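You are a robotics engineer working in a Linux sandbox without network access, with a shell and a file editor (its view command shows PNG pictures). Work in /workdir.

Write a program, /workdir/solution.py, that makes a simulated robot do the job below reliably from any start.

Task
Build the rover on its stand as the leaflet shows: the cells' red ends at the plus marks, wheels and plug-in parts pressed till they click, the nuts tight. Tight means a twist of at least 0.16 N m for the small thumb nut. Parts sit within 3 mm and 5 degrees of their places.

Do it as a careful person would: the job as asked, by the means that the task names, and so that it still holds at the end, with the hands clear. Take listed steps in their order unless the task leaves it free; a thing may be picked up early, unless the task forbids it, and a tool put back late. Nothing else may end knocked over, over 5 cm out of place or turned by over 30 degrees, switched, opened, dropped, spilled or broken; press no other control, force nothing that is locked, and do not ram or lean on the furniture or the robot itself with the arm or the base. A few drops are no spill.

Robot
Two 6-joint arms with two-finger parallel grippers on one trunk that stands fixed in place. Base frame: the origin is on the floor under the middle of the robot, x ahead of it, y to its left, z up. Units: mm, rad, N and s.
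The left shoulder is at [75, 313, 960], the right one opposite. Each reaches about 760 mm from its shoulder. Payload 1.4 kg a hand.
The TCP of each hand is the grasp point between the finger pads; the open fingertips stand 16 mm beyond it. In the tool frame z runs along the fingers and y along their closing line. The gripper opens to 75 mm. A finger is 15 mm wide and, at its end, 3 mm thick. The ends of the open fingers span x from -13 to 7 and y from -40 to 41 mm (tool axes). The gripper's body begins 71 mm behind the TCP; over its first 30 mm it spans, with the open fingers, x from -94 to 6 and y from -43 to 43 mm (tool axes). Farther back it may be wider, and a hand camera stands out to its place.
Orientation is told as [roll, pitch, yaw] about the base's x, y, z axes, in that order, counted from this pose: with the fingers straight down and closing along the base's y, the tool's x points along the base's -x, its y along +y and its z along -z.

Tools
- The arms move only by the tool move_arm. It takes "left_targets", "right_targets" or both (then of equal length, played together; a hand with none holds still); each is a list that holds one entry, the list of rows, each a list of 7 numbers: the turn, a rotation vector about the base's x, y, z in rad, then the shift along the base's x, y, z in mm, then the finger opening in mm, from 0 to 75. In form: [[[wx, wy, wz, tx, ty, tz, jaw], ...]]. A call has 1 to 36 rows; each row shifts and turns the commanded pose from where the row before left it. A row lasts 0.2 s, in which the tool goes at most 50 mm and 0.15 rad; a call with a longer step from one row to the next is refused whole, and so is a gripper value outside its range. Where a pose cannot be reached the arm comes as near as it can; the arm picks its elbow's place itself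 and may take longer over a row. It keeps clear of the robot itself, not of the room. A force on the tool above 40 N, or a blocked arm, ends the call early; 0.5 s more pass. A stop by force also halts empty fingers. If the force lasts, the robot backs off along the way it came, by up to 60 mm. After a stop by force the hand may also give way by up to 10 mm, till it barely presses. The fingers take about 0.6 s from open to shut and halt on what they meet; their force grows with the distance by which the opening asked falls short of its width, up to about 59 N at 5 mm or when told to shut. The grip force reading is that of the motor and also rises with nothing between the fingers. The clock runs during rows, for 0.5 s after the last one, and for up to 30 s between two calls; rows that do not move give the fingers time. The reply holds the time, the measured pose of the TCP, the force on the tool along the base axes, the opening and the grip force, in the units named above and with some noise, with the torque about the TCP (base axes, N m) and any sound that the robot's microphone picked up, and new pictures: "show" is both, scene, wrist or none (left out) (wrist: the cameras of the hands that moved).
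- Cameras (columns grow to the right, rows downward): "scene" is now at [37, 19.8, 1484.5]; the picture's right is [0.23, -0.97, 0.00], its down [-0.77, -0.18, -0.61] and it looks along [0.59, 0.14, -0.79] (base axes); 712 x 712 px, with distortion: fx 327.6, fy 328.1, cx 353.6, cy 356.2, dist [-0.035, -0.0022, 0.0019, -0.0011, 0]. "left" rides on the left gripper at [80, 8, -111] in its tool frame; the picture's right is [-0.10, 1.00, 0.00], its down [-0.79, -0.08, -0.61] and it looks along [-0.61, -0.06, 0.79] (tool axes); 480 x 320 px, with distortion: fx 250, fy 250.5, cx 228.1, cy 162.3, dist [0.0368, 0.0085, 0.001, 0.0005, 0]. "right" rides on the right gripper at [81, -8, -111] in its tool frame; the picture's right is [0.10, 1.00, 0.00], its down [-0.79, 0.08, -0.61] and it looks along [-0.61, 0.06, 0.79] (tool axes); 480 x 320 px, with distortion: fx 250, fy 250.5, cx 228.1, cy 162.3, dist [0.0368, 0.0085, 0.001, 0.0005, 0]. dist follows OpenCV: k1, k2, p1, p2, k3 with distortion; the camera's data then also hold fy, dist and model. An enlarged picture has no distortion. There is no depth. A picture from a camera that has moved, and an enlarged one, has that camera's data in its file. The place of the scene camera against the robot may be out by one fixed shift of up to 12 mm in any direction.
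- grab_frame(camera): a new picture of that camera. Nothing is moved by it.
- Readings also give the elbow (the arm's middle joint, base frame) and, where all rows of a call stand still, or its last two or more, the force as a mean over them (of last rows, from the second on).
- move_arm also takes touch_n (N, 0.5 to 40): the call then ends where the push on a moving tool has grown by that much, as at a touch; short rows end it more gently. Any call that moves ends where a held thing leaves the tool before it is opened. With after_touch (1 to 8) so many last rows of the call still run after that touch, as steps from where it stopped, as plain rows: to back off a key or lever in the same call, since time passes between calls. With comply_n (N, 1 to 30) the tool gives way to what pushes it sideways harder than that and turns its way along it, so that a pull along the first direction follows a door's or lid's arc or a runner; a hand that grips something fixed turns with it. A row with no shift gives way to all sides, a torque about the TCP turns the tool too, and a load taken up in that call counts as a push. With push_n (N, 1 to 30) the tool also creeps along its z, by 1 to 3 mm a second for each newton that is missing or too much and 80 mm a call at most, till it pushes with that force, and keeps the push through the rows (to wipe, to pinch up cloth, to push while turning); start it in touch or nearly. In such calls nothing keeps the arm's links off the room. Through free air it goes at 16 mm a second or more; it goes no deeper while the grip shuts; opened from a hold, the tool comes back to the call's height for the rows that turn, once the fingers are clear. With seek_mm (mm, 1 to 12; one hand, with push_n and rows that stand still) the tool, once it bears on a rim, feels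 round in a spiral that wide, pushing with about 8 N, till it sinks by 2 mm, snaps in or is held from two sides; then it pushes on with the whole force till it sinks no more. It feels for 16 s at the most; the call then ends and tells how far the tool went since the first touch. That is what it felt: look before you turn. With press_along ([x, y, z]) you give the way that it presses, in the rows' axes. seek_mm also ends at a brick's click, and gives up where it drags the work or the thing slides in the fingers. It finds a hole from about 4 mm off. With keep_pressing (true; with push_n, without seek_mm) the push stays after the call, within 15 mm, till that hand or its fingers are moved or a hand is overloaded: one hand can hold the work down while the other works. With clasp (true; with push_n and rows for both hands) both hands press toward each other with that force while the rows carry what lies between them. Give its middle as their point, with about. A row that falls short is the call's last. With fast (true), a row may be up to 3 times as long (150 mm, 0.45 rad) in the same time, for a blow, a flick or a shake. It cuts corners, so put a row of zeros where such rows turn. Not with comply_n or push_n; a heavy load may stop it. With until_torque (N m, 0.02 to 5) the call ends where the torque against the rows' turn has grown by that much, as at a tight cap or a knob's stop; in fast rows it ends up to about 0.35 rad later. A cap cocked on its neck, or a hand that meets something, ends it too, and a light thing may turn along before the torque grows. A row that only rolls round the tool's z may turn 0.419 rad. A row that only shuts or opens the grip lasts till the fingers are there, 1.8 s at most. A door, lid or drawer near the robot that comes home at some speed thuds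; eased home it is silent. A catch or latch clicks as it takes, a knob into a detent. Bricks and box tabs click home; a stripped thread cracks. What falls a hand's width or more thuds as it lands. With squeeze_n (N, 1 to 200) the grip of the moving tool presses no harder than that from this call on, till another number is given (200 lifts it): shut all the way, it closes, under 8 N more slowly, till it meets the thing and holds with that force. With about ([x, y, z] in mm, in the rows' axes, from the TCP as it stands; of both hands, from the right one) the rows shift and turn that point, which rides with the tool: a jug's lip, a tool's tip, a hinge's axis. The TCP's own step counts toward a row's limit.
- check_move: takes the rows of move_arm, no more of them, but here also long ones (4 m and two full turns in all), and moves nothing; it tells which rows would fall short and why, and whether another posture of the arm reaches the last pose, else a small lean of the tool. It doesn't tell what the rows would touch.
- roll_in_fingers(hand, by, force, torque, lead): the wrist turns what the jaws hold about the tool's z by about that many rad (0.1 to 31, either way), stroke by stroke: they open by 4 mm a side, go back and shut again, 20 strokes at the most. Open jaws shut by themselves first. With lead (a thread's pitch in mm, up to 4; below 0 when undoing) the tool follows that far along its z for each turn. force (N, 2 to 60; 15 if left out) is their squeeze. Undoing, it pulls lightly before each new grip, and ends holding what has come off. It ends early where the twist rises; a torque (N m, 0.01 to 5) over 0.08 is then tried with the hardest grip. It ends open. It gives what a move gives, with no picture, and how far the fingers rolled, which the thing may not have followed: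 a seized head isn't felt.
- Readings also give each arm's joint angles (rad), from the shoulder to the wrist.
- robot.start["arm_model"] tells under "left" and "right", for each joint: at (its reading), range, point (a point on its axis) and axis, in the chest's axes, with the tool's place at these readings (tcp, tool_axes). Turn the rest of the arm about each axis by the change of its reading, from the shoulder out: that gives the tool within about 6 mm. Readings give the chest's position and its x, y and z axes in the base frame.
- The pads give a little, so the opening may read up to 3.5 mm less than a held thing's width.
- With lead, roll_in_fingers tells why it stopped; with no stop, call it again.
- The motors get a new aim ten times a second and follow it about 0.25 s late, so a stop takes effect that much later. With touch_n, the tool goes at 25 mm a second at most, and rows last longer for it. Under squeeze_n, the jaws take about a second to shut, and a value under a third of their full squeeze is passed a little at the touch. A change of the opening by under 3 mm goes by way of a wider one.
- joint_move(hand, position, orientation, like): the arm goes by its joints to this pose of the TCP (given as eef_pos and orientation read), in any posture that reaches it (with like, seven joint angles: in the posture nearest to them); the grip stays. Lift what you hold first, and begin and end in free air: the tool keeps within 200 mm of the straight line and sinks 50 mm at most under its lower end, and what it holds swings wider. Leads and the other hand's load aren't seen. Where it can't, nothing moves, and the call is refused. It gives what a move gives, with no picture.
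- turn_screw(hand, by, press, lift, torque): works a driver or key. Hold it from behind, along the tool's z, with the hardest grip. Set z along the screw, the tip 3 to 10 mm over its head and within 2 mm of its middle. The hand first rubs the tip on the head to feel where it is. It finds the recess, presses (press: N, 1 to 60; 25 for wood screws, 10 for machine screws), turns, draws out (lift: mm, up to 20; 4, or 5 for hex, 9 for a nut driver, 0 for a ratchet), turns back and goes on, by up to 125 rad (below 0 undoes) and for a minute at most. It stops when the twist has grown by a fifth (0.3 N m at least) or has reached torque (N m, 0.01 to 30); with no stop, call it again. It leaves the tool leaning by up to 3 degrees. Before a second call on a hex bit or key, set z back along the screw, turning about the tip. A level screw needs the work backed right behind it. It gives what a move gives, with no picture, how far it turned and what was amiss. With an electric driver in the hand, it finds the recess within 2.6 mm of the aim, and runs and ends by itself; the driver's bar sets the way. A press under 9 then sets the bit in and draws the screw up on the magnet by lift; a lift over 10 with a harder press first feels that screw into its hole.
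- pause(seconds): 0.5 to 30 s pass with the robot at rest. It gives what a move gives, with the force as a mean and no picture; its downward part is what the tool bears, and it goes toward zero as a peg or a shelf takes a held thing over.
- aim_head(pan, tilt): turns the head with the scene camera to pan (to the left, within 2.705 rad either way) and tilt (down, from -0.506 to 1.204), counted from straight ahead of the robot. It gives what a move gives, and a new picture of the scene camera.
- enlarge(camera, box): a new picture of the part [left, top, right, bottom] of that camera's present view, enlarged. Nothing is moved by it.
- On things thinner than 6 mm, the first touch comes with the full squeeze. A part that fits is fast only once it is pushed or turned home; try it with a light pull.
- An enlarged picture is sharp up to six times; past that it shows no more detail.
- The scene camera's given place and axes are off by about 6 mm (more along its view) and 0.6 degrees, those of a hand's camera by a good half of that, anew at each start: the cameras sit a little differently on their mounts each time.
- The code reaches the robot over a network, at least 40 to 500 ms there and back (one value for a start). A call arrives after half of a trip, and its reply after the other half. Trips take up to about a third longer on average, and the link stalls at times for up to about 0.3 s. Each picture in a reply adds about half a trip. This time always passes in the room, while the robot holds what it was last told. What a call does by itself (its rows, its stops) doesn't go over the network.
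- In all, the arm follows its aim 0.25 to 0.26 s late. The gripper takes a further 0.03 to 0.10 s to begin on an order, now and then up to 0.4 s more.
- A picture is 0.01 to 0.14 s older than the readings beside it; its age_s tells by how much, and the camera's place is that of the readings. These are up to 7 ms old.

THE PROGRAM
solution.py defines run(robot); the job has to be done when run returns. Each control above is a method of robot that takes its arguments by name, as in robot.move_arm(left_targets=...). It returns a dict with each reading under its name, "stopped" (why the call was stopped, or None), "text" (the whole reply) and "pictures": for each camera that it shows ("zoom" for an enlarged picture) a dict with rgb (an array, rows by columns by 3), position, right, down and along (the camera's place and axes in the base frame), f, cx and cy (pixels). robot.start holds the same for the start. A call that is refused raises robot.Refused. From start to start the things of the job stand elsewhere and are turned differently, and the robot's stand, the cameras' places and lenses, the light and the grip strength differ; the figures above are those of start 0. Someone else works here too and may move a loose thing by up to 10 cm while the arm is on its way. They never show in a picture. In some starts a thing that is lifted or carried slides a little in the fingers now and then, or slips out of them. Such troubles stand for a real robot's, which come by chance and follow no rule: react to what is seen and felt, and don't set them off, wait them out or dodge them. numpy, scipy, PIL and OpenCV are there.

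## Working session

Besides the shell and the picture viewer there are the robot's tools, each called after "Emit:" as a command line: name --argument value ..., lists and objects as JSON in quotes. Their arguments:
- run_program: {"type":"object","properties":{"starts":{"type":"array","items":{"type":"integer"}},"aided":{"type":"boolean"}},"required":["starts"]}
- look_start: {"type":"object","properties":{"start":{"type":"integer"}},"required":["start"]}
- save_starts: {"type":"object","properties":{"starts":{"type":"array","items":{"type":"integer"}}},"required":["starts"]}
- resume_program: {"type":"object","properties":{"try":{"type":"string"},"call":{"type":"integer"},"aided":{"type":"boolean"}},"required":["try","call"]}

Start 0 reads:
t: 0.0
left_eef_pos: [230.2, 497.7, 1024.0]
left_orientation: [0.017, -0.005, 0.003]
left_wrist_force: [-0.2, 0.1, 0.2]
left_moment: [0.02, -0.01, -0.03]
left_gripper_width: 74.9
left_grasp_force: 0.0
left_joint angles: [-0.74, 0.072, 0.0, 1.574, 1.48, 1.58, -0.737]
left_elbow: [88.4, 324.2, 1225.1]
right_eef_pos: [318.4, -101.2, 981.6]
right_orientation: [0.009, 0.0, 0.002]
right_wrist_force: [0.7, -0.3, -0.1]
right_moment: [-0.03, -0.01, -0.04]
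right_gripper_width: 75.0
right_grasp_force: 0.0
right_joint angles: [0.578, 0.342, 0.0, 1.415, 1.379, 1.562, 0.576]
right_elbow: [150.3, -241.5, 1211.0]
chest position: [-0.0, 0.1, 960.0]
chest axes: [[1.0, 0.0, 0.0], [0.0, 1.0, 0.0], [0.0, 0.0, 1.0]]
head pan, tilt: [0.234, 0.918]
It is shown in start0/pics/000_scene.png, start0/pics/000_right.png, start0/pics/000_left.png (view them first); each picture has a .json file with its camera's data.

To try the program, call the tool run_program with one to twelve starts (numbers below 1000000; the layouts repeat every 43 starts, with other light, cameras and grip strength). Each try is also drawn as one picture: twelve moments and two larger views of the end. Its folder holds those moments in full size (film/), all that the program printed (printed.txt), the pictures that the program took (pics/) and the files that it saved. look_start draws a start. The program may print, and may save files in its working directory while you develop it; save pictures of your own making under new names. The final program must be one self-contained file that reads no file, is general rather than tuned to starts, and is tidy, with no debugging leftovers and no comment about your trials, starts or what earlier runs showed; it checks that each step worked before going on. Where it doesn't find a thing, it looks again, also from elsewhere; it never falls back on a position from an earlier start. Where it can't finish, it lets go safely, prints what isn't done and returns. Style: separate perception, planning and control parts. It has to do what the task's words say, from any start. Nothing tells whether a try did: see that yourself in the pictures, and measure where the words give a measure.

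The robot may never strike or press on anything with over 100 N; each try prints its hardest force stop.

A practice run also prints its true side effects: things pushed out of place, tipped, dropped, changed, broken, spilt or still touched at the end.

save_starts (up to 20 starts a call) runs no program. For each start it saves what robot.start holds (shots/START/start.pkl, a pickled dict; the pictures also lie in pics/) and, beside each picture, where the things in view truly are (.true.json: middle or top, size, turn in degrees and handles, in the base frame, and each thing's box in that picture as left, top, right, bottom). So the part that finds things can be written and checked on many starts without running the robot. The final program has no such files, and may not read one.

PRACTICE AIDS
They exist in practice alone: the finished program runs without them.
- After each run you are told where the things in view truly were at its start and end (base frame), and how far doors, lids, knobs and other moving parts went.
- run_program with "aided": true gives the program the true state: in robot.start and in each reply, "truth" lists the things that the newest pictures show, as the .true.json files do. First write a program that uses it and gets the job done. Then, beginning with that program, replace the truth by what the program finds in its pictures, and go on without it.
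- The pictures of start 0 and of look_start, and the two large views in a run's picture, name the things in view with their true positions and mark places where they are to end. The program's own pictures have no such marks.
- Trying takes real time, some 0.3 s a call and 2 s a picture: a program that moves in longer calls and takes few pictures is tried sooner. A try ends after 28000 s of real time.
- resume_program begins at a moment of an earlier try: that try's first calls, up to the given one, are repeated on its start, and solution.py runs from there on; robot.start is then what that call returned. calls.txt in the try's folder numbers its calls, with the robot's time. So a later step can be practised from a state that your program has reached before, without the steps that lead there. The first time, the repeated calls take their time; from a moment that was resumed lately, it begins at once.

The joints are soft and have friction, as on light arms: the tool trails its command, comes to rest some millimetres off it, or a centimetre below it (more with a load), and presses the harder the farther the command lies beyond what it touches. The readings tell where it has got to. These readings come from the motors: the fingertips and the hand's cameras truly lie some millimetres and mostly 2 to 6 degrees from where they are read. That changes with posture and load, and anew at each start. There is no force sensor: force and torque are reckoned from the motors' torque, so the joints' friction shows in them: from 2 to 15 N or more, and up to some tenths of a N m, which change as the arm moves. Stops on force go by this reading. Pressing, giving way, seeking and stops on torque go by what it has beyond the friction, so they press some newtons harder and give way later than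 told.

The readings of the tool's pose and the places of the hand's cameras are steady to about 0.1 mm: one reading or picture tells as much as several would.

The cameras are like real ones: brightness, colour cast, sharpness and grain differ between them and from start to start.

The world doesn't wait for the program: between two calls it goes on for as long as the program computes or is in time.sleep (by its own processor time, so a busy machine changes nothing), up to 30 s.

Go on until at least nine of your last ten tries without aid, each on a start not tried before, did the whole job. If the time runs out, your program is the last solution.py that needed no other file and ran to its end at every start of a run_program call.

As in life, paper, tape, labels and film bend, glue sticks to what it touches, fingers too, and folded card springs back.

```bash
cd /workdir; ls -laR . | head -100; nproc; free -g; python3 -V; python3 -c "import cv2, scipy, numpy; print(cv2.__version__, scipy.__version__, numpy.__version__)"; pip list 2>/dev/null
```

```text
.:
total 16
drwxr-xr-x  4 agent agent 4096 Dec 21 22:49 .
drwxr-xr-x 22 root  root  4096 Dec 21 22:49 ..
drwxr-xr-x  2 agent agent 4096 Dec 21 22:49 pics
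drwxr-xr-x  3 agent agent 4096 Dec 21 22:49 start0

./pics:
total 8
drwxr-xr-x 2 agent agent 4096 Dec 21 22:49 .
drwxr-xr-x 4 agent agent 4096 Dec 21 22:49 ..

./start0:
total 12
drwxr-xr-x 3 agent agent 4096 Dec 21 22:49 .
drwxr-xr-x 4 agent agent 4096 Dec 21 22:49 ..
drwxr-xr-x 2 agent agent 4096 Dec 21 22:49 pics

./start0/pics:
total 1024
drwxr-xr-x 2 agent agent   4096 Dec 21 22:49 .
drwxr-xr-x 3 agent agent   4096 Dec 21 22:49 ..
-rw-r--r-- 1 agent agent    273 Jan  1  1970 000_left.json
-rw-r--r-- 1 agent agent 205425 Jan  1  1970 000_left.png
-rw-r--r-- 1 agent agent    273 Jan  1  1970 000_right.json
-rw-r--r-- 1 agent agent 211475 Jan  1  1970 000_right.png
-rw-r--r-- 1 agent agent    272 Jan  1  1970 000_scene.json
-rw-r--r-- 1 agent agent 603018 Jan  1  1970 000_scene.png
2
               total        used        free      shared  buff/cache   available
Mem:               3           0           3           0           0           3
Swap:              0           0           0
Python 3.13.15
4.12.0 1.16.1 2.3.5
```

View /workdir/start0/pics/000_scene.png

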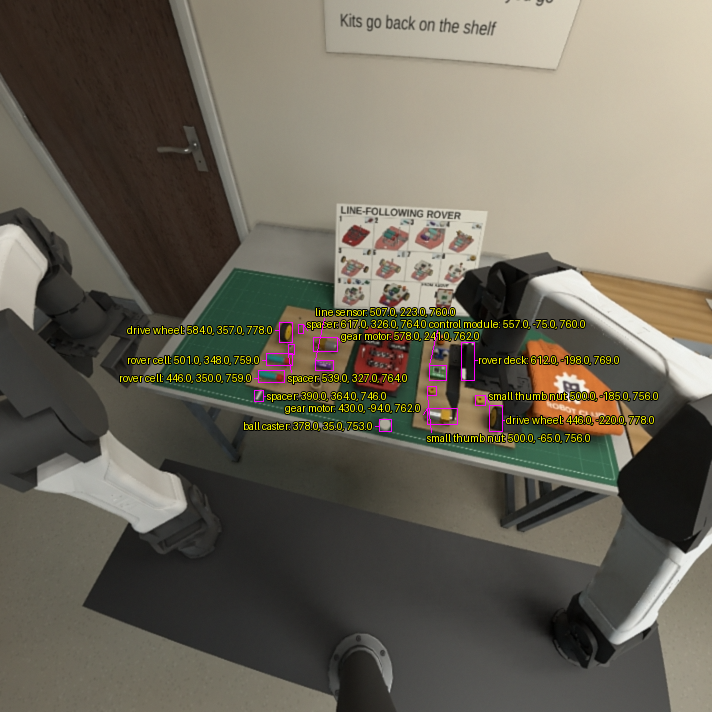

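View /workdir/start0/pics/000_right.png

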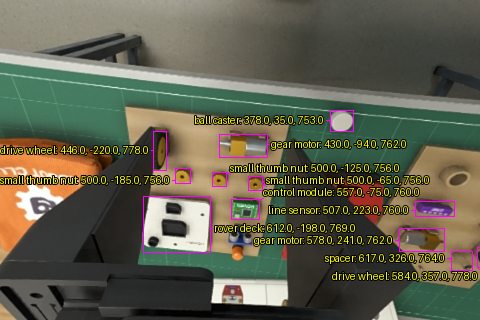

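View /workdir/start0/pics/000_left.png

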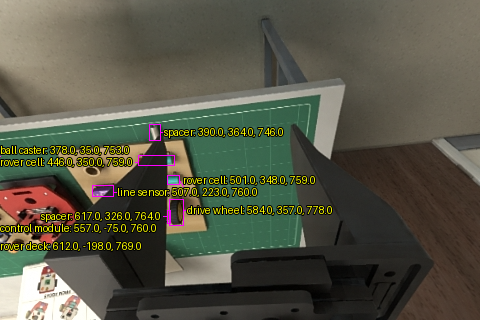

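Emit:
save_starts --starts '[0,1,2,3,4,5,6,7,8,9,10,11,12,13,14,15,16,17,18,19]'

```text
shots/0: start.pkl, pics/000_scene.true.json, pics/000_right.true.json, pics/000_left.true.json
shots/1: start.pkl, pics/000_scene.true.json, pics/000_right.true.json, pics/000_left.true.json
shots/2: start.pkl, pics/000_scene.true.json, pics/000_right.true.json, pics/000_left.true.json
shots/3: start.pkl, pics/000_scene.true.json, pics/000_right.true.json, pics/000_left.true.json
shots/4: start.pkl, pics/000_scene.true.json, pics/000_right.true.json, pics/000_left.true.json
shots/5: start.pkl, pics/000_scene.true.json, pics/000_right.true.json, pics/000_left.true.json
shots/6: start.pkl, pics/000_scene.true.json, pics/000_right.true.json, pics/000_left.true.json
shots/7: start.pkl, pics/000_scene.true.json, pics/000_right.true.json, pics/000_left.true.json
shots/8: start.pkl, pics/000_scene.true.json, pics/000_right.true.json, pics/000_left.true.json
shots/9: start.pkl, pics/000_scene.true.json, pics/000_right.true.json, pics/000_left.true.json
shots/10: start.pkl, pics/000_scene.true.json, pics/000_right.true.json, pics/000_left.true.json
shots/11: start.pkl, pics/000_scene.true.json, pics/000_right.true.json, pics/000_left.true.json
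shots/12: start.pkl, pics/000_scene.true.json, pics/000_right.true.json, pics/000_left.true.json
shots/13: start.pkl, pics/000_scene.true.json, pics/000_right.true.json, pics/000_left.true.json
shots/14: start.pkl, pics/000_scene.true.json, pics/000_right.true.json, pics/000_left.true.json
shots/15: start.pkl, pics/000_scene.true.json, pics/000_right.true.json, pics/000_left.true.json
shots/16: start.pkl, pics/000_scene.true.json, pics/000_right.true.json, pics/000_left.true.json
shots/17: start.pkl, pics/000_scene.true.json, pics/000_right.true.json, pics/000_left.true.json
shots/18: start.pkl, pics/000_scene.true.json, pics/000_right.true.json, pics/000_left.true.json
shots/19: start.pkl, pics/000_scene.true.json, pics/000_right.true.json, pics/000_left.true.json
```

```bash
cd /workdir; cat start0/pics/*.json; ls -R shots | head -30; ls pics | head
```

```text
{"position": [148.6, 503.8, 1134.6], "right": [0.0931, 0.9955, 0.0181], "down": [0.7835, -0.0844, 0.6157], "along": [0.6144, -0.0431, -0.7878], "f": 250.0, "cx": 228.1, "cy": 162.3, "fy": 250.5, "dist": [0.0368, 0.0085, 0.001, 0.0005, 0], "model": "radial", "age_s": 0.034}{"position": [237.8, -110.5, 1093.2], "right": [-0.0983, 0.9951, 0.0094], "down": [0.7865, 0.0718, 0.6135], "along": [0.6098, 0.0677, -0.7897], "f": 250.0, "cx": 228.1, "cy": 162.3, "fy": 250.5, "dist": [0.0368, 0.0085, 0.001, 0.0005, 0], "model": "radial", "age_s": 0.028}{"position": [37.0, 19.8, 1484.5], "right": [0.2324, -0.9726, 0.0], "down": [-0.7731, -0.1847, -0.6068], "along": [0.5902, 0.141, -0.7948], "f": 327.6, "cx": 353.6, "cy": 356.2, "fy": 328.1, "dist": [-0.035, -0.0022, 0.0019, -0.0011, 0], "model": "radial", "age_s": 0.027}shots:
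0
1
10
11
12
13
14
15
16
17
18
19
2
3
4
5
6
7
8
9

shots/0:
pics
start.pkl

shots/0/pics:
000_left.json
000_left.png
000_left.true.json
```

```bash
cd /workdir; cat shots/0/pics/000_scene.true.json; echo; python3 -c "
import pickle, numpy as np
d=pickle.load(open('shots/0/start.pkl','rb'))
for k,v in d.items():
    if k=='pictures':
        for c,p in v.items(): print(c,{kk:(vv.shape if kk=='rgb' else vv) for kk,vv in p.items()})
    else: print(k,':',v)
"
```

```text
{"time_s": 0.0, "things": [{"name": "gear motor", "centre": [578.0, 241.0, 762.0], "size": [25.0, 25.0, 69.0], "yaw": -92.0, "tilt": 90, "foot_top_z": [750.0, 775.0], "box": [313, 337, 337, 351]}, {"name": "gear motor", "centre": [430.0, -94.0, 762.0], "size": [25.0, 25.0, 69.0], "yaw": -89.0, "tilt": 90, "foot_top_z": [750.0, 775.0], "box": [427, 408, 457, 424]}, {"name": "spacer", "centre": [539.0, 327.0, 764.0], "size": [12.0, 12.0, 28.0], "yaw": 66.0, "tilt": 0, "foot_top_z": [750.0, 778.0], "box": [288, 344, 294, 354]}, {"name": "spacer", "centre": [617.0, 326.0, 764.0], "size": [12.0, 12.0, 28.0], "yaw": -12.0, "tilt": 0, "foot_top_z": [750.0, 778.0], "box": [298, 324, 303, 333]}, {"name": "spacer", "centre": [390.0, 364.0, 746.0], "size": [12.0, 12.0, 28.0], "yaw": -93.0, "tilt": 90, "foot_top_z": [738.0, 755.0], "box": [254, 390, 263, 401]}, {"name": "rover deck", "centre": [612.0, -198.0, 769.0], "size": [124.0, 128.0, 15.0], "yaw": -90.0, "tilt": 0, "foot_top_z": [762.0, 777.0], "box": [461, 342, 474, 380]}, {"name": "rover cell", "centre": [446.0, 350.0, 759.0], "size": [65.0, 18.0, 18.0], "yaw": -91.0, "tilt": 9, "foot_top_z": [749.0, 769.0], "box": [258, 370, 284, 382]}, {"name": "rover cell", "centre": [501.0, 348.0, 759.0], "size": [65.0, 18.0, 18.0], "yaw": -91.0, "tilt": 9, "foot_top_z":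 [749.0, 769.0], "box": [266, 353, 292, 365]}, {"name": "ball caster", "centre": [378.0, 35.0, 753.0], "size": [27.0, 27.0, 26.0], "yaw": 147.0, "tilt": 0, "foot_top_z": [740.0, 766.0], "box": [379, 419, 391, 431]}, {"name": "line sensor", "centre": [507.0, 223.0, 760.0], "size": [46.0, 14.0, 20.0], "yaw": -91.0, "tilt": 0, "foot_top_z": [750.0, 770.0], "box": [315, 360, 333, 370]}, {"name": "drive wheel", "centre": [584.0, 357.0, 778.0], "size": [56.0, 56.0, 18.0], "yaw": 179.0, "tilt": 90, "foot_top_z": [749.0, 807.0], "box": [279, 322, 292, 342]}, {"name": "drive wheel", "centre": [446.0, -220.0, 778.0], "size": [56.0, 56.0, 18.0], "yaw": -180.0, "tilt": 90, "foot_top_z": [749.0, 807.0], "box": [489, 405, 502, 431]}, {"name": "small thumb nut", "centre": [500.0, -65.0, 756.0], "size": [23.0, 23.0, 13.0], "yaw": -90.0, "tilt": 0, "foot_top_z": [750.0, 763.0], "box": [427, 386, 436, 395]}, {"name": "small thumb nut", "centre": [500.0, -125.0, 756.0], "size": [23.0, 23.0, 13.0], "yaw": -90.0, "tilt": 0, "foot_top_z": [750.0, 763.0]}, {"name": "small thumb nut", "centre": [500.0, -185.0, 756.0], "size": [23.0, 23.0, 13.0], "yaw": -90.0, "tilt": 0, "foot_top_z": [750.0, 763.0], "box": [475, 395, 485, 405]}, {"name": "control module", "centre": [557.0, -75.0, 760.0], "size": [44.0, 34.0, 19.0], "yaw": -90.0, "tilt": 0, "foot_top_z": [750.0, 769.0], "box": [429, 365, 446, 380]}]}
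stopped : None
text : t: 0.0
left_eef_pos: [230.2, 497.7, 1024.0]
left_orientation: [0.017, -0.005, 0.003]
left_wrist_force: [-0.2, 0.1, 0.2]
left_moment: [0.02, -0.01, -0.03]
left_gripper_width: 74.9
left_grasp_force: 0.0
left_joint angles: [-0.74, 0.072, 0.0, 1.574, 1.48, 1.58, -0.737]
left_elbow: [88.4, 324.2, 1225.1]
right_eef_pos: [318.4, -101.2, 981.6]
right_orientation: [0.009, 0.0, 0.002]
right_wrist_force: [0.7, -0.3, -0.1]
right_moment: [-0.03, -0.01, -0.04]
right_gripper_width: 75.0
right_grasp_force: 0.0
right_joint angles: [0.578, 0.342, 0.0, 1.415, 1.379, 1.562, 0.576]
right_elbow: [150.3, -241.5, 1211.0]
chest position: [-0.0, 0.1, 960.0]
chest axes: [[1.0, 0.0, 0.0], [0.0, 1.0, 0.0], [0.0, 0.0, 1.0]]
head pan, tilt: [0.234, 0.918]
t : 0.0
left_eef_pos : [230.2, 497.7, 1024.0]
left_orientation : [0.017, -0.005, 0.003]
left_wrist_force : [-0.2, 0.1, 0.2]
left_moment : [0.02, -0.01, -0.03]
left_gripper_width : 74.9
left_grasp_force : 0.0
left_joint angles : [-0.74, 0.072, 0.0, 1.574, 1.48, 1.58, -0.737]
left_elbow : [88.4, 324.2, 1225.1]
right_eef_pos : [318.4, -101.2, 981.6]
right_orientation : [0.009, 0.0, 0.002]
right_wrist_force : [0.7, -0.3, -0.1]
right_moment : [-0.03, -0.01, -0.04]
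right_gripper_width : 75.0
right_grasp_force : 0.0
right_joint angles : [0.578, 0.342, 0.0, 1.415, 1.379, 1.562, 0.576]
right_elbow : [150.3, -241.5, 1211.0]
chest position : [-0.0, 0.1, 960.0]
chest axes : [[1.0, 0.0, 0.0], [0.0, 1.0, 0.0], [0.0, 0.0, 1.0]]
head pan, tilt : [0.234, 0.918]
scene {'position': array([  37. ,   19.8, 1484.5]), 'right': array([ 0.2324, -0.9726,  0.    ]), 'down': array([-0.7731, -0.1847, -0.6068]), 'along': array([ 0.5902,  0.141 , -0.7948]), 'f': 327.6, 'cx': 353.6, 'cy': 356.2, 'fy': 328.1, 'dist': array([-0.035 , -0.0022,  0.0019, -0.0011,  0.    ]), 'model': 'radial', 'age_s': 0.027, 'rgb': (712, 712, 3)}
right {'position': array([ 237.8, -110.5, 1093.2]), 'right': array([-0.0983,  0.9951,  0.0094]), 'down': array([0.7865, 0.0718, 0.6135]), 'along': array([ 0.6098,  0.0677, -0.7897]), 'f': 250.0, 'cx': 228.1, 'cy': 162.3, 'fy': 250.5, 'dist': array([0.0368, 0.0085, 0.001 , 0.0005, 0.    ]), 'model': 'radial', 'age_s': 0.028, 'rgb': (320, 480, 3)}
left {'position': array([ 148.6,  503.8, 1134.6]), 'right': array([0.0931, 0.9955, 0.0181]), 'down': array([ 0.7835, -0.0844,  0.6157]), 'along': array([ 0.6144, -0.0431, -0.7878]), 'f': 250.0, 'cx': 228.1, 'cy': 162.3, 'fy': 250.5, 'dist': array([0.0368, 0.0085, 0.001 , 0.0005, 0.    ]), 'model': 'radial', 'age_s': 0.034, 'rgb': (320, 480, 3)}
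arm_model : {'left': {'at': [-0.74089, 0.07138, 0.0, 1.57499, 1.47917, 1.58005, -0.7367], 'range': [[-2.58309, 3.01942], [-1.53589, 2.05949], [0.0, 0.0], [0.03491, 3.05433], [-1.53589, 1.53589], [0.03491, 3.10669], [-2.05949, 2.05949]], 'point': [[60.0, 300.0, -40.9], [74.8, 313.5, 0.0], [74.8, 313.5, 0.0], [88.7, 326.2, 263.3], [272.3, 494.1, 304.7], [302.3, 521.6, 231.3], [273.3, 495.6, 195.4]], 'axis': [[0.0, 0.0, -1.0], [-0.6749, 0.7379, 0.0], [0.0, 0.0, 0.0], [-0.6749, 0.7379, 0.0], [-0.6749, 0.7379, 0.0], [0.7378, 0.6748, 0.016], [-0.0056, -0.0176, 0.9998]], 'slides': [False, False, False, False, False, False, False], 'tcp': [230.1, 497.7, 64.1], 'tool_axes': [[-1.0, -0.0042, -0.0057], [-0.0043, 0.9998, 0.0176], [0.0056, 0.0176, -0.9998]]}, 'right': {'at': [0.57753, 0.34226, 0.0, 1.41581, 1.37829, 1.56277, 0.57666], 'range': [[-2.58309, 3.01942], [-1.53589, 2.05949], [0.0, 0.0], [0.03491, 3.05433], [-1.53589, 1.53589], [0.03491, 3.10669], [-2.05949, 2.05949]], 'point': [[60.0, -300.0, -40.9], [76.7, -289.1, 0.0], [76.7, -289.1, 0.0], [151.0, -240.7, 248.7], [362.0, -103.1, 262.0], [395.4, -81.4, 188.2], [362.3, -102.6, 152.7]], 'axis': [[0.0, 0.0, 1.0], [-0.546, 0.8378, 0.0], [0.0, 0.0, 0.0], [-0.546, 0.8378, 0.0], [-0.546, 0.8378, 0.0], [-0.8378, -0.546, -0.0053], [0.0001, 0.0096, -1.0]], 'slides': [False, False, False, False, False, False, False], 'tcp': [318.4, -101.4, 21.7], 'tool_axes': [[-1.0, -0.0009, -0.0001], [-0.0009, 1.0, 0.0096], [0.0001, 0.0096, -1.0]]}}
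```

View /workdir/shots/0/pics/000_scene.png

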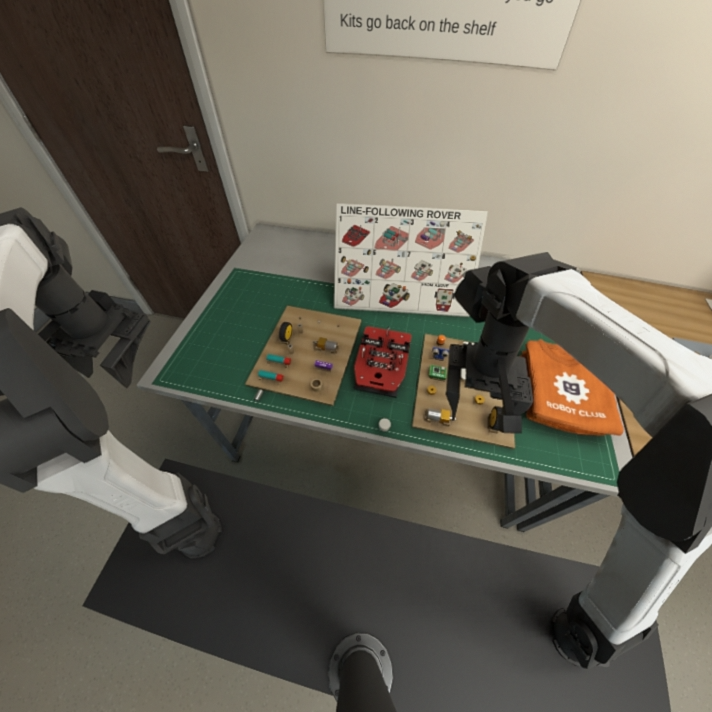

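```bash
cd /workdir; cat > solution.py <<'EOF'
import numpy as np, json, pickle
from PIL import Image
def save(name, pic):
    Image.fromarray(pic['rgb']).save(name+'.png')
def run(robot):
    print(robot.start.get('truth'))
    rows=[[0,0,0,-10,-35,5,75]]*10
    r=robot.move_arm(right_targets=[rows], show='none')
    print(r['text'])
    r=robot.grab_frame(camera='scene')
    for i,box in enumerate([[325,195,495,325],[330,200,410,260],[405,205,490,265],[330,250,410,315],[400,255,485,320],[335,315,425,405],[240,295,370,415],[400,325,530,455]]):
        r=robot.enlarge(camera='scene',box=box)
        p=r['pictures']['zoom']
        print({k:(v.shape if k=='rgb' else v) for k,v in p.items()})
        print(r['text'])
EOF
```

```text
(no output)
```

Emit:
run_program --starts '[0]' --aided true

```text
start 0: the program ran to its end; ended at 4 s after 10 calls; force stops 0; side effects: none; picture: runs/002_start0/film.png
truly, at the start (base frame, mm): gear motor middle [578.0, 241.0, 762.0], turned -92.0 degrees; gear motor middle [430.0, -94.0, 762.0], turned -89.0 degrees; spacer middle [539.0, 327.0, 764.0], turned 66.0 degrees; spacer middle [617.0, 326.0, 764.0], turned -12.0 degrees; spacer middle [390.0, 364.0, 746.0], turned -93.0 degrees; rover deck middle [612.0, -198.0, 769.0], turned -90.0 degrees; rover cell middle [446.0, 350.0, 759.0], turned -91.0 degrees; rover cell middle [501.0, 348.0, 759.0], turned -91.0 degrees; ball caster middle [378.0, 35.0, 753.0], turned 147.0 degrees; line sensor middle [507.0, 223.0, 760.0], turned -91.0 degrees; drive wheel middle [584.0, 357.0, 778.0], turned 179.0 degrees; drive wheel middle [446.0, -220.0, 778.0], turned -180.0 degrees; small thumb nut middle [500.0, -65.0, 756.0], turned -90.0 degrees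; small thumb nut middle [500.0, -125.0, 756.0], turned -90.0 degrees; small thumb nut middle [500.0, -185.0, 756.0], turned -90.0 degrees; control module middle [557.0, -75.0, 760.0], turned -90.0 degrees
truly, at the end (base frame, mm): gear motor middle [578.0, 241.0, 762.0], turned -92.0 degrees; gear motor middle [430.0, -94.0, 762.0], turned -89.0 degrees; spacer middle [539.0, 327.0, 764.0], turned 66.0 degrees; spacer middle [617.0, 326.0, 764.0], turned -12.0 degrees; spacer middle [390.0, 364.0, 746.0], turned -93.0 degrees; rover deck middle [612.0, -198.0, 769.0], turned -90.0 degrees; rover cell middle [446.0, 350.0, 759.0], turned -91.0 degrees; rover cell middle [501.0, 348.0, 759.0], turned -91.0 degrees; ball caster middle [378.0, 35.0, 753.0], turned 147.0 degrees; line sensor middle [507.0, 223.0, 760.0], turned -91.0 degrees; drive wheel middle [584.0, 357.0, 778.0], turned 179.0 degrees; drive wheel middle [446.0, -220.0, 778.0], turned -180.0 degrees; small thumb nut middle [500.0, -65.0, 756.0], turned -90.0 degrees; small thumb nut middle [500.0, -125.0, 756.0], turned -90.0 degrees; small thumb nut middle [500.0, -185.0, 756.0], turned -90.0 degrees; control module middle [557.0, -75.0, 760.0], turned -90.0 degrees
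 0.0], [0.0, 1.0, 0.0], [0.0, 0.0, 1.0]]
head pan, tilt: [0.234, 0.918]
{'position': array([  37. ,   19.8, 1484.5]), 'right': array([ 0.2324, -0.9726,  0.    ]), 'down': array([-0.7731, -0.1847, -0.6068]), 'along': array([ 0.5902,  0.141 , -0.7948]), 'f': 1347.7, 'cx': 118.4, 'cy': 758.1, 'age_s': 0.034, 'rgb': (712, 712, 3)}
4.11 times; it has an f, cx and cy of its own
{'position': array([  37. ,   19.8, 1484.5]), 'right': array([ 0.2324, -0.9726,  0.    ]), 'down': array([-0.7731, -0.1847, -0.6068]), 'along': array([ 0.5902,  0.141 , -0.7948]), 'f': 2882.3, 'cx': 209.1, 'cy': 1475.4, 'age_s': 0.044, 'rgb': (712, 712, 3)}
8.80 times; it has an f, cx and cy of its own
{'position': array([  37. ,   19.8, 1484.5]), 'right': array([ 0.2324, -0.9726,  0.    ]), 'down': array([-0.7731, -0.1847, -0.6068]), 'along': array([ 0.5902,  0.141 , -0.7948]), 'f': 2674.9, 'cx': -422.5, 'cy': 1357.9, 'age_s': 0.044, 'rgb': (712, 712, 3)}
8.17 times; it has an f, cx and cy of its own
{'position': array([  37. ,   19.8, 1484.5]), 'right': array([ 0.2324, -0.9726,  0.    ]), 'down': array([-0.7731, -0.1847, -0.6068]), 'along': array([ 0.5902,  0.141 , -0.7948]), 'f': 2899.4, 'cx': 209.5, 'cy': 1010.7, 'age_s': 0.044, 'rgb': (712, 712, 3)}
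8.85 times; it has an f, cx and cy of its own
{'position': array([  37. ,   19.8, 1484.5]), 'right': array([ 0.2324, -0.9726,  0.    ]), 'down': array([-0.7731, -0.1847, -0.6068]), 'along': array([ 0.5902,  0.141 , -0.7948]), 'f': 2695.5, 'cx': -382.7, 'cy': 926.3, 'age_s': 0.03, 'rgb': (712, 712, 3)}
8.23 times; it has an f, cx and cy of its own
{'position': array([  37. ,   19.8, 1484.5]), 'right': array([ 0.2324, -0.9726,  0.    ]), 'down': array([-0.7731, -0.1847, -0.6068]), 'along': array([ 0.5902,  0.141 , -0.7948]), 'f': 2584.7, 'cx': 147.0, 'cy': 326.2, 'age_s': 0.04, 'rgb': (712, 712, 3)}
7.89 times; it has an f, cx and cy of its own
{'position': array([  37. ,   19.8, 1484.5]), 'right': array([ 0.2324, -0.9726,  0.    ]), 'down': array([-0.7731, -0.1847, -0.6068]), 'along': array([ 0.5902,  0.141 , -0.7948]), 'f': 1785.2, 'cx': 622.3, 'cy': 363.1, 'age_s': 0.016, 'rgb': (712, 712, 3)}
5.45 times; it has an f, cx and cy of its own
{'position': array([  37. ,   19.8, 1484.5]), 'right': array([ 0.2324, -0.9726,  0.    ]), 'down': array([-0.7731, -0.1847, -0.6068]), 'along': array([ 0.5902,  0.141 , -0.7948]), 'f': 1759.6, 'cx': -249.9, 'cy': 173.0, 'age_s': 0.016, 'rgb': (712, 712, 3)}
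5.37 times; it has an f, cx and cy of its own
```

```bash
cd /workdir; ls -R runs; head -c 3000 runs/002_start0/printed.txt; cat runs/002_start0/calls.txt
```

```text
runs:
002_start0

runs/002_start0:
calls.txt
film
film.png
pics
printed.txt
solution.py

runs/002_start0/film:
00_0s.png
01_0s.png
02_0s.png
03_3s.png
04_3s.png
05_3s.png
06_3s.png
07_3s.png
08_3s.png
09_4s.png
10_4s.png
11_4s.png

runs/002_start0/pics:
000_left.json
000_left.png
000_right.json
000_right.png
000_scene.json
000_scene.png
002_scene.json
002_scene.png
003_zoom.json
003_zoom.png
004_zoom.json
004_zoom.png
005_zoom.json
005_zoom.png
006_zoom.json
006_zoom.png
007_zoom.json
007_zoom.png
008_zoom.json
008_zoom.png
009_zoom.json
009_zoom.png
010_zoom.json
010_zoom.png
[{'name': 'gear motor', 'centre': [578.0, 241.0, 762.0], 'size': [25.0, 25.0, 69.0], 'yaw': -92.0, 'tilt': 90, 'foot_top_z': [750.0, 775.0]}, {'name': 'gear motor', 'centre': [430.0, -94.0, 762.0], 'size': [25.0, 25.0, 69.0], 'yaw': -89.0, 'tilt': 90, 'foot_top_z': [750.0, 775.0]}, {'name': 'spacer', 'centre': [539.0, 327.0, 764.0], 'size': [12.0, 12.0, 28.0], 'yaw': 66.0, 'tilt': 0, 'foot_top_z': [750.0, 778.0]}, {'name': 'spacer', 'centre': [617.0, 326.0, 764.0], 'size': [12.0, 12.0, 28.0], 'yaw': -12.0, 'tilt': 0, 'foot_top_z': [750.0, 778.0]}, {'name': 'spacer', 'centre': [390.0, 364.0, 746.0], 'size': [12.0, 12.0, 28.0], 'yaw': -93.0, 'tilt': 90, 'foot_top_z': [738.0, 755.0]}, {'name': 'rover deck', 'centre': [612.0, -198.0, 769.0], 'size': [124.0, 128.0, 15.0], 'yaw': -90.0, 'tilt': 0, 'foot_top_z': [762.0, 777.0]}, {'name': 'rover cell', 'centre': [446.0, 350.0, 759.0], 'size': [65.0, 18.0, 18.0], 'yaw': -91.0, 'tilt': 9, 'foot_top_z': [749.0, 769.0]}, {'name': 'rover cell', 'centre': [501.0, 348.0, 759.0], 'size': [65.0, 18.0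, 18.0], 'yaw': -91.0, 'tilt': 9, 'foot_top_z': [749.0, 769.0]}, {'name': 'ball caster', 'centre': [378.0, 35.0, 753.0], 'size': [27.0, 27.0, 26.0], 'yaw': 147.0, 'tilt': 0, 'foot_top_z': [740.0, 766.0]}, {'name': 'line sensor', 'centre': [507.0, 223.0, 760.0], 'size': [46.0, 14.0, 20.0], 'yaw': -91.0, 'tilt': 0, 'foot_top_z': [750.0, 770.0]}, {'name': 'drive wheel', 'centre': [584.0, 357.0, 778.0], 'size': [56.0, 56.0, 18.0], 'yaw': 179.0, 'tilt': 90, 'foot_top_z': [749.0, 807.0]}, {'name': 'drive wheel', 'centre': [446.0, -220.0, 778.0], 'size': [56.0, 56.0, 18.0], 'yaw': -180.0, 'tilt': 90, 'foot_top_z': [749.0, 807.0]}, {'name': 'small thumb nut', 'centre': [500.0, -65.0, 756.0], 'size': [23.0, 23.0, 13.0], 'yaw': -90.0, 'tilt': 0, 'foot_top_z': [750.0, 763.0]}, {'name': 'small thumb nut', 'centre': [500.0, -125.0, 756.0], 'size': [23.0, 23.0, 13.0], 'yaw': -90.0, 'tilt': 0, 'foot_top_z': [750.0, 763.0]}, {'name': 'small thumb nut', 'centre': [500.0, -185.0, 756.0], 'size': [23.0, 23.0, 13.0], 'yaw': -90.0, 'tilt': 0, 'foot_top_z': [750.0, 763.0]}, {'name': 'control module', 'centre': [557.0, -75.0, 760.0], 'size': [44.0, 34.0, 19.0], 'yaw': -90.0, 'tilt': 0, 'foot_top_z': [750.0, 769.0]}]
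t: 2.6
left_eef_pos: [230.1, 497.7, 1024.1]
left_orientation: [0.017, -0.005, 0.003]
left_wrist_force: [-0.3, -1.1, 0.5]
left_moment: [-0.03, 0.0, -0.02]
left_gripper_width: 74.9
left_grasp_force: 0.0
left_joint angles: [-0.742, 0.072, 0.0, 1.574, 1.48, 1.58, -0.737]
left_elbow: [88.4, 324.2, 1225.1]
right_eef_pos: [223.5, -458.2, 1029.6]
right_orientation: [-0.026, -0.019, 0.004]
right_wrist_force: [-0.4, 0.6, -0.9]
right_moment: [-0.1, -0.06, -0.05]
right_gripper_width: 75.0
right_grasp_force: 0.1
right_joint angles: [-0.646, -0.054, 0.0, 1.677, 1.487, 1.58, -0.648]
right_elbow: [62.9, -303.0, 1222.5]
right joints allow a turn about the tool's z of: [2.269, -0.698]
chest position: [-0.0, 0.1, 960.0]
chest axes: [[1.0, 0.0, 0.01 2.6 s move_arm
2 2.6 s grab_frame
3 2.8 s enlarge
4 2.9 s enlarge
5 3.0 s enlarge
6 3.1 s enlarge
7 3.2 s enlarge
8 3.3 s enlarge
9 3.4 s enlarge
10 3.5 s enlarge
```

View /workdir/runs/002_start0/film.png

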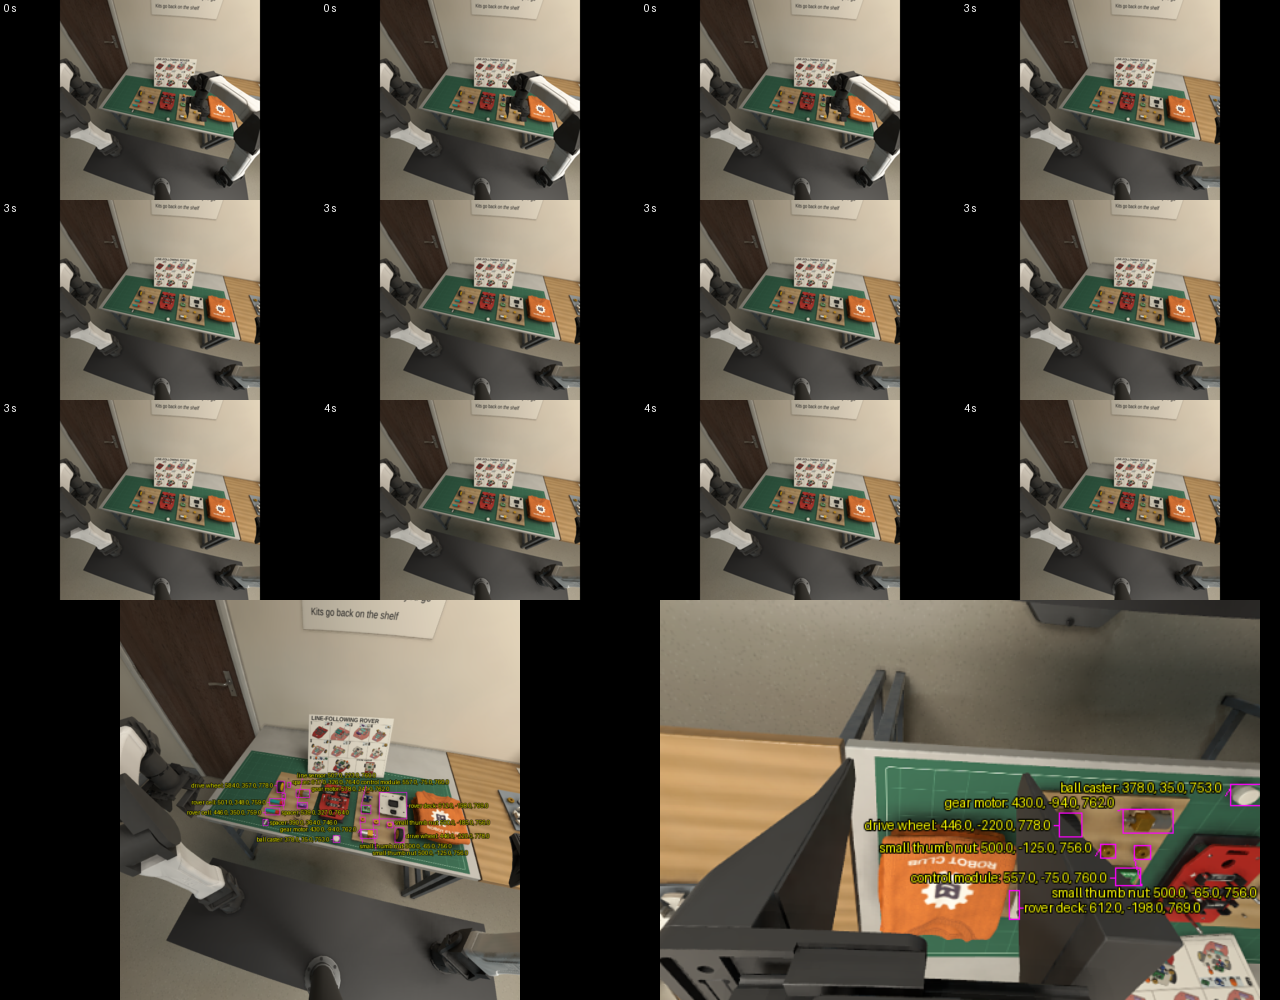

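View /workdir/runs/002_start0/pics/003_zoom.png

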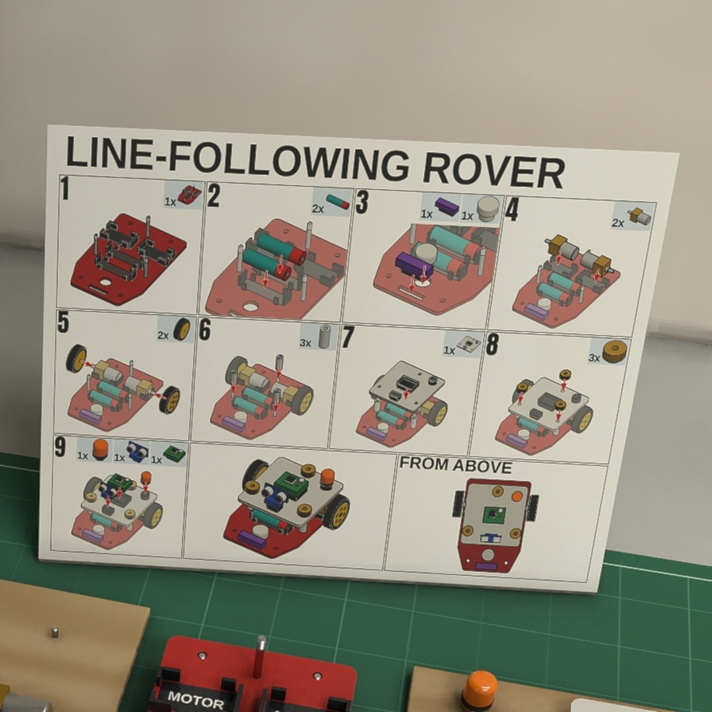

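View /workdir/runs/002_start0/pics/004_zoom.png

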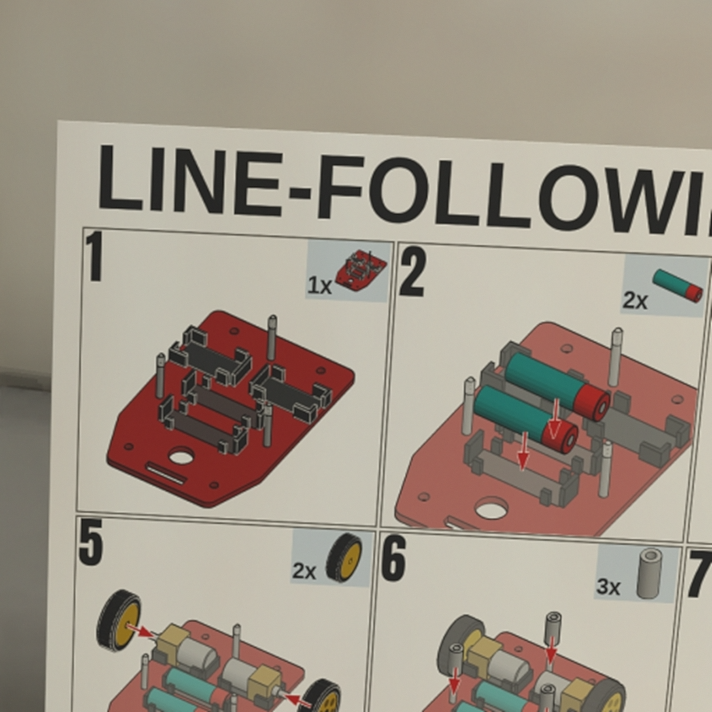

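View /workdir/runs/002_start0/pics/008_zoom.png

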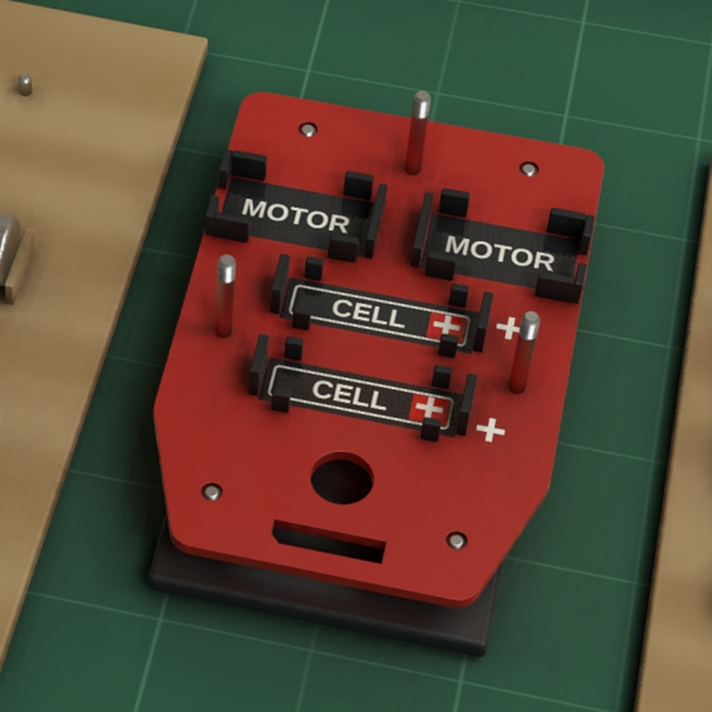

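View /workdir/runs/002_start0/pics/009_zoom.png

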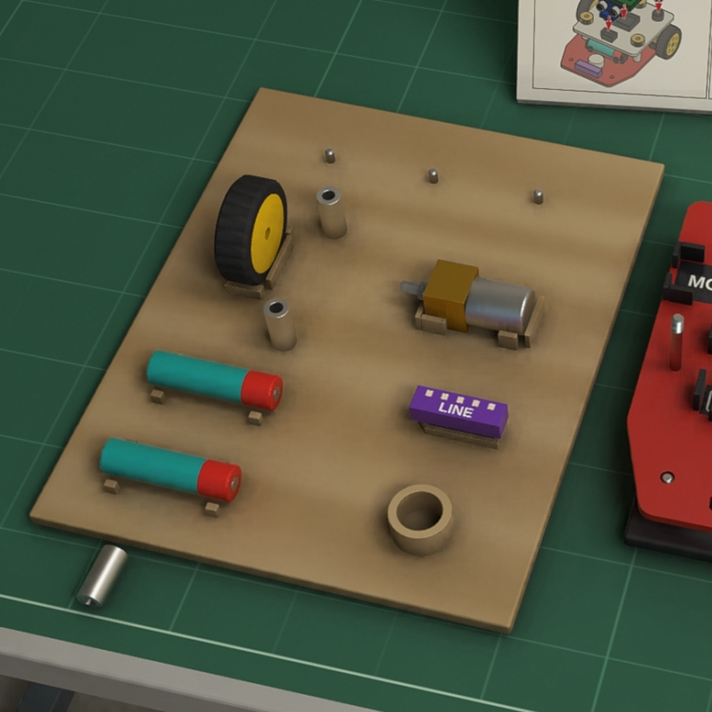

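View /workdir/runs/002_start0/pics/010_zoom.png

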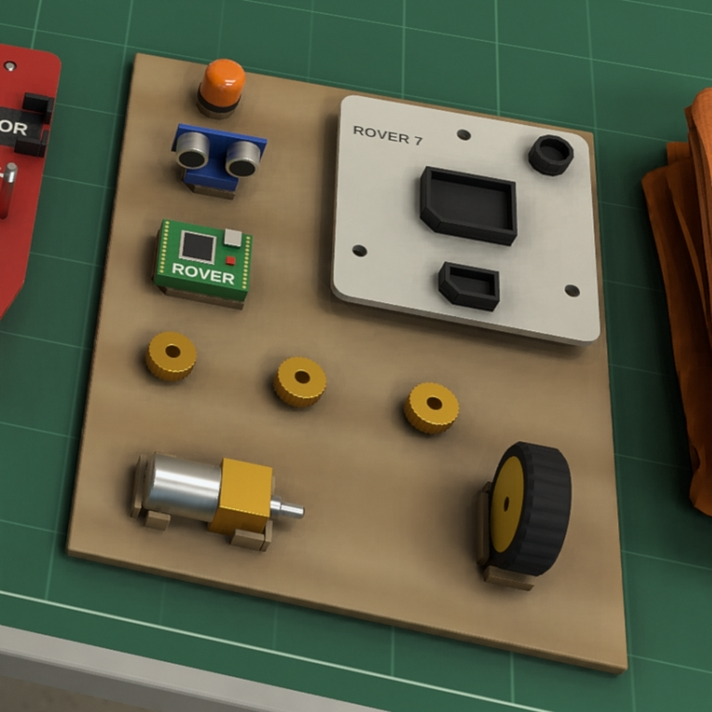

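```bash
cd /workdir; mkdir -p tmp; python3 -c "
from PIL import Image
ims=[Image.open(f'runs/002_start0/pics/00{i}_zoom.png') for i in (5,6,7)]
W=Image.new('RGB',(712*3,712))
for i,m in enumerate(ims): W.paste(m,(712*i,0))
W.save('tmp/a.png')
import numpy as np
W=Image.new('RGB',(5*400,4*300))
for s in range(20):
    m=Image.open(f'shots/{s}/pics/000_scene.png').crop((130,170,630,545)).resize((400,300),Image.LANCZOS)
    W.paste(m,(400*(s%5),300*(s//5)))
W.save('tmp/b.png')
"
```

```text
(no output)
```

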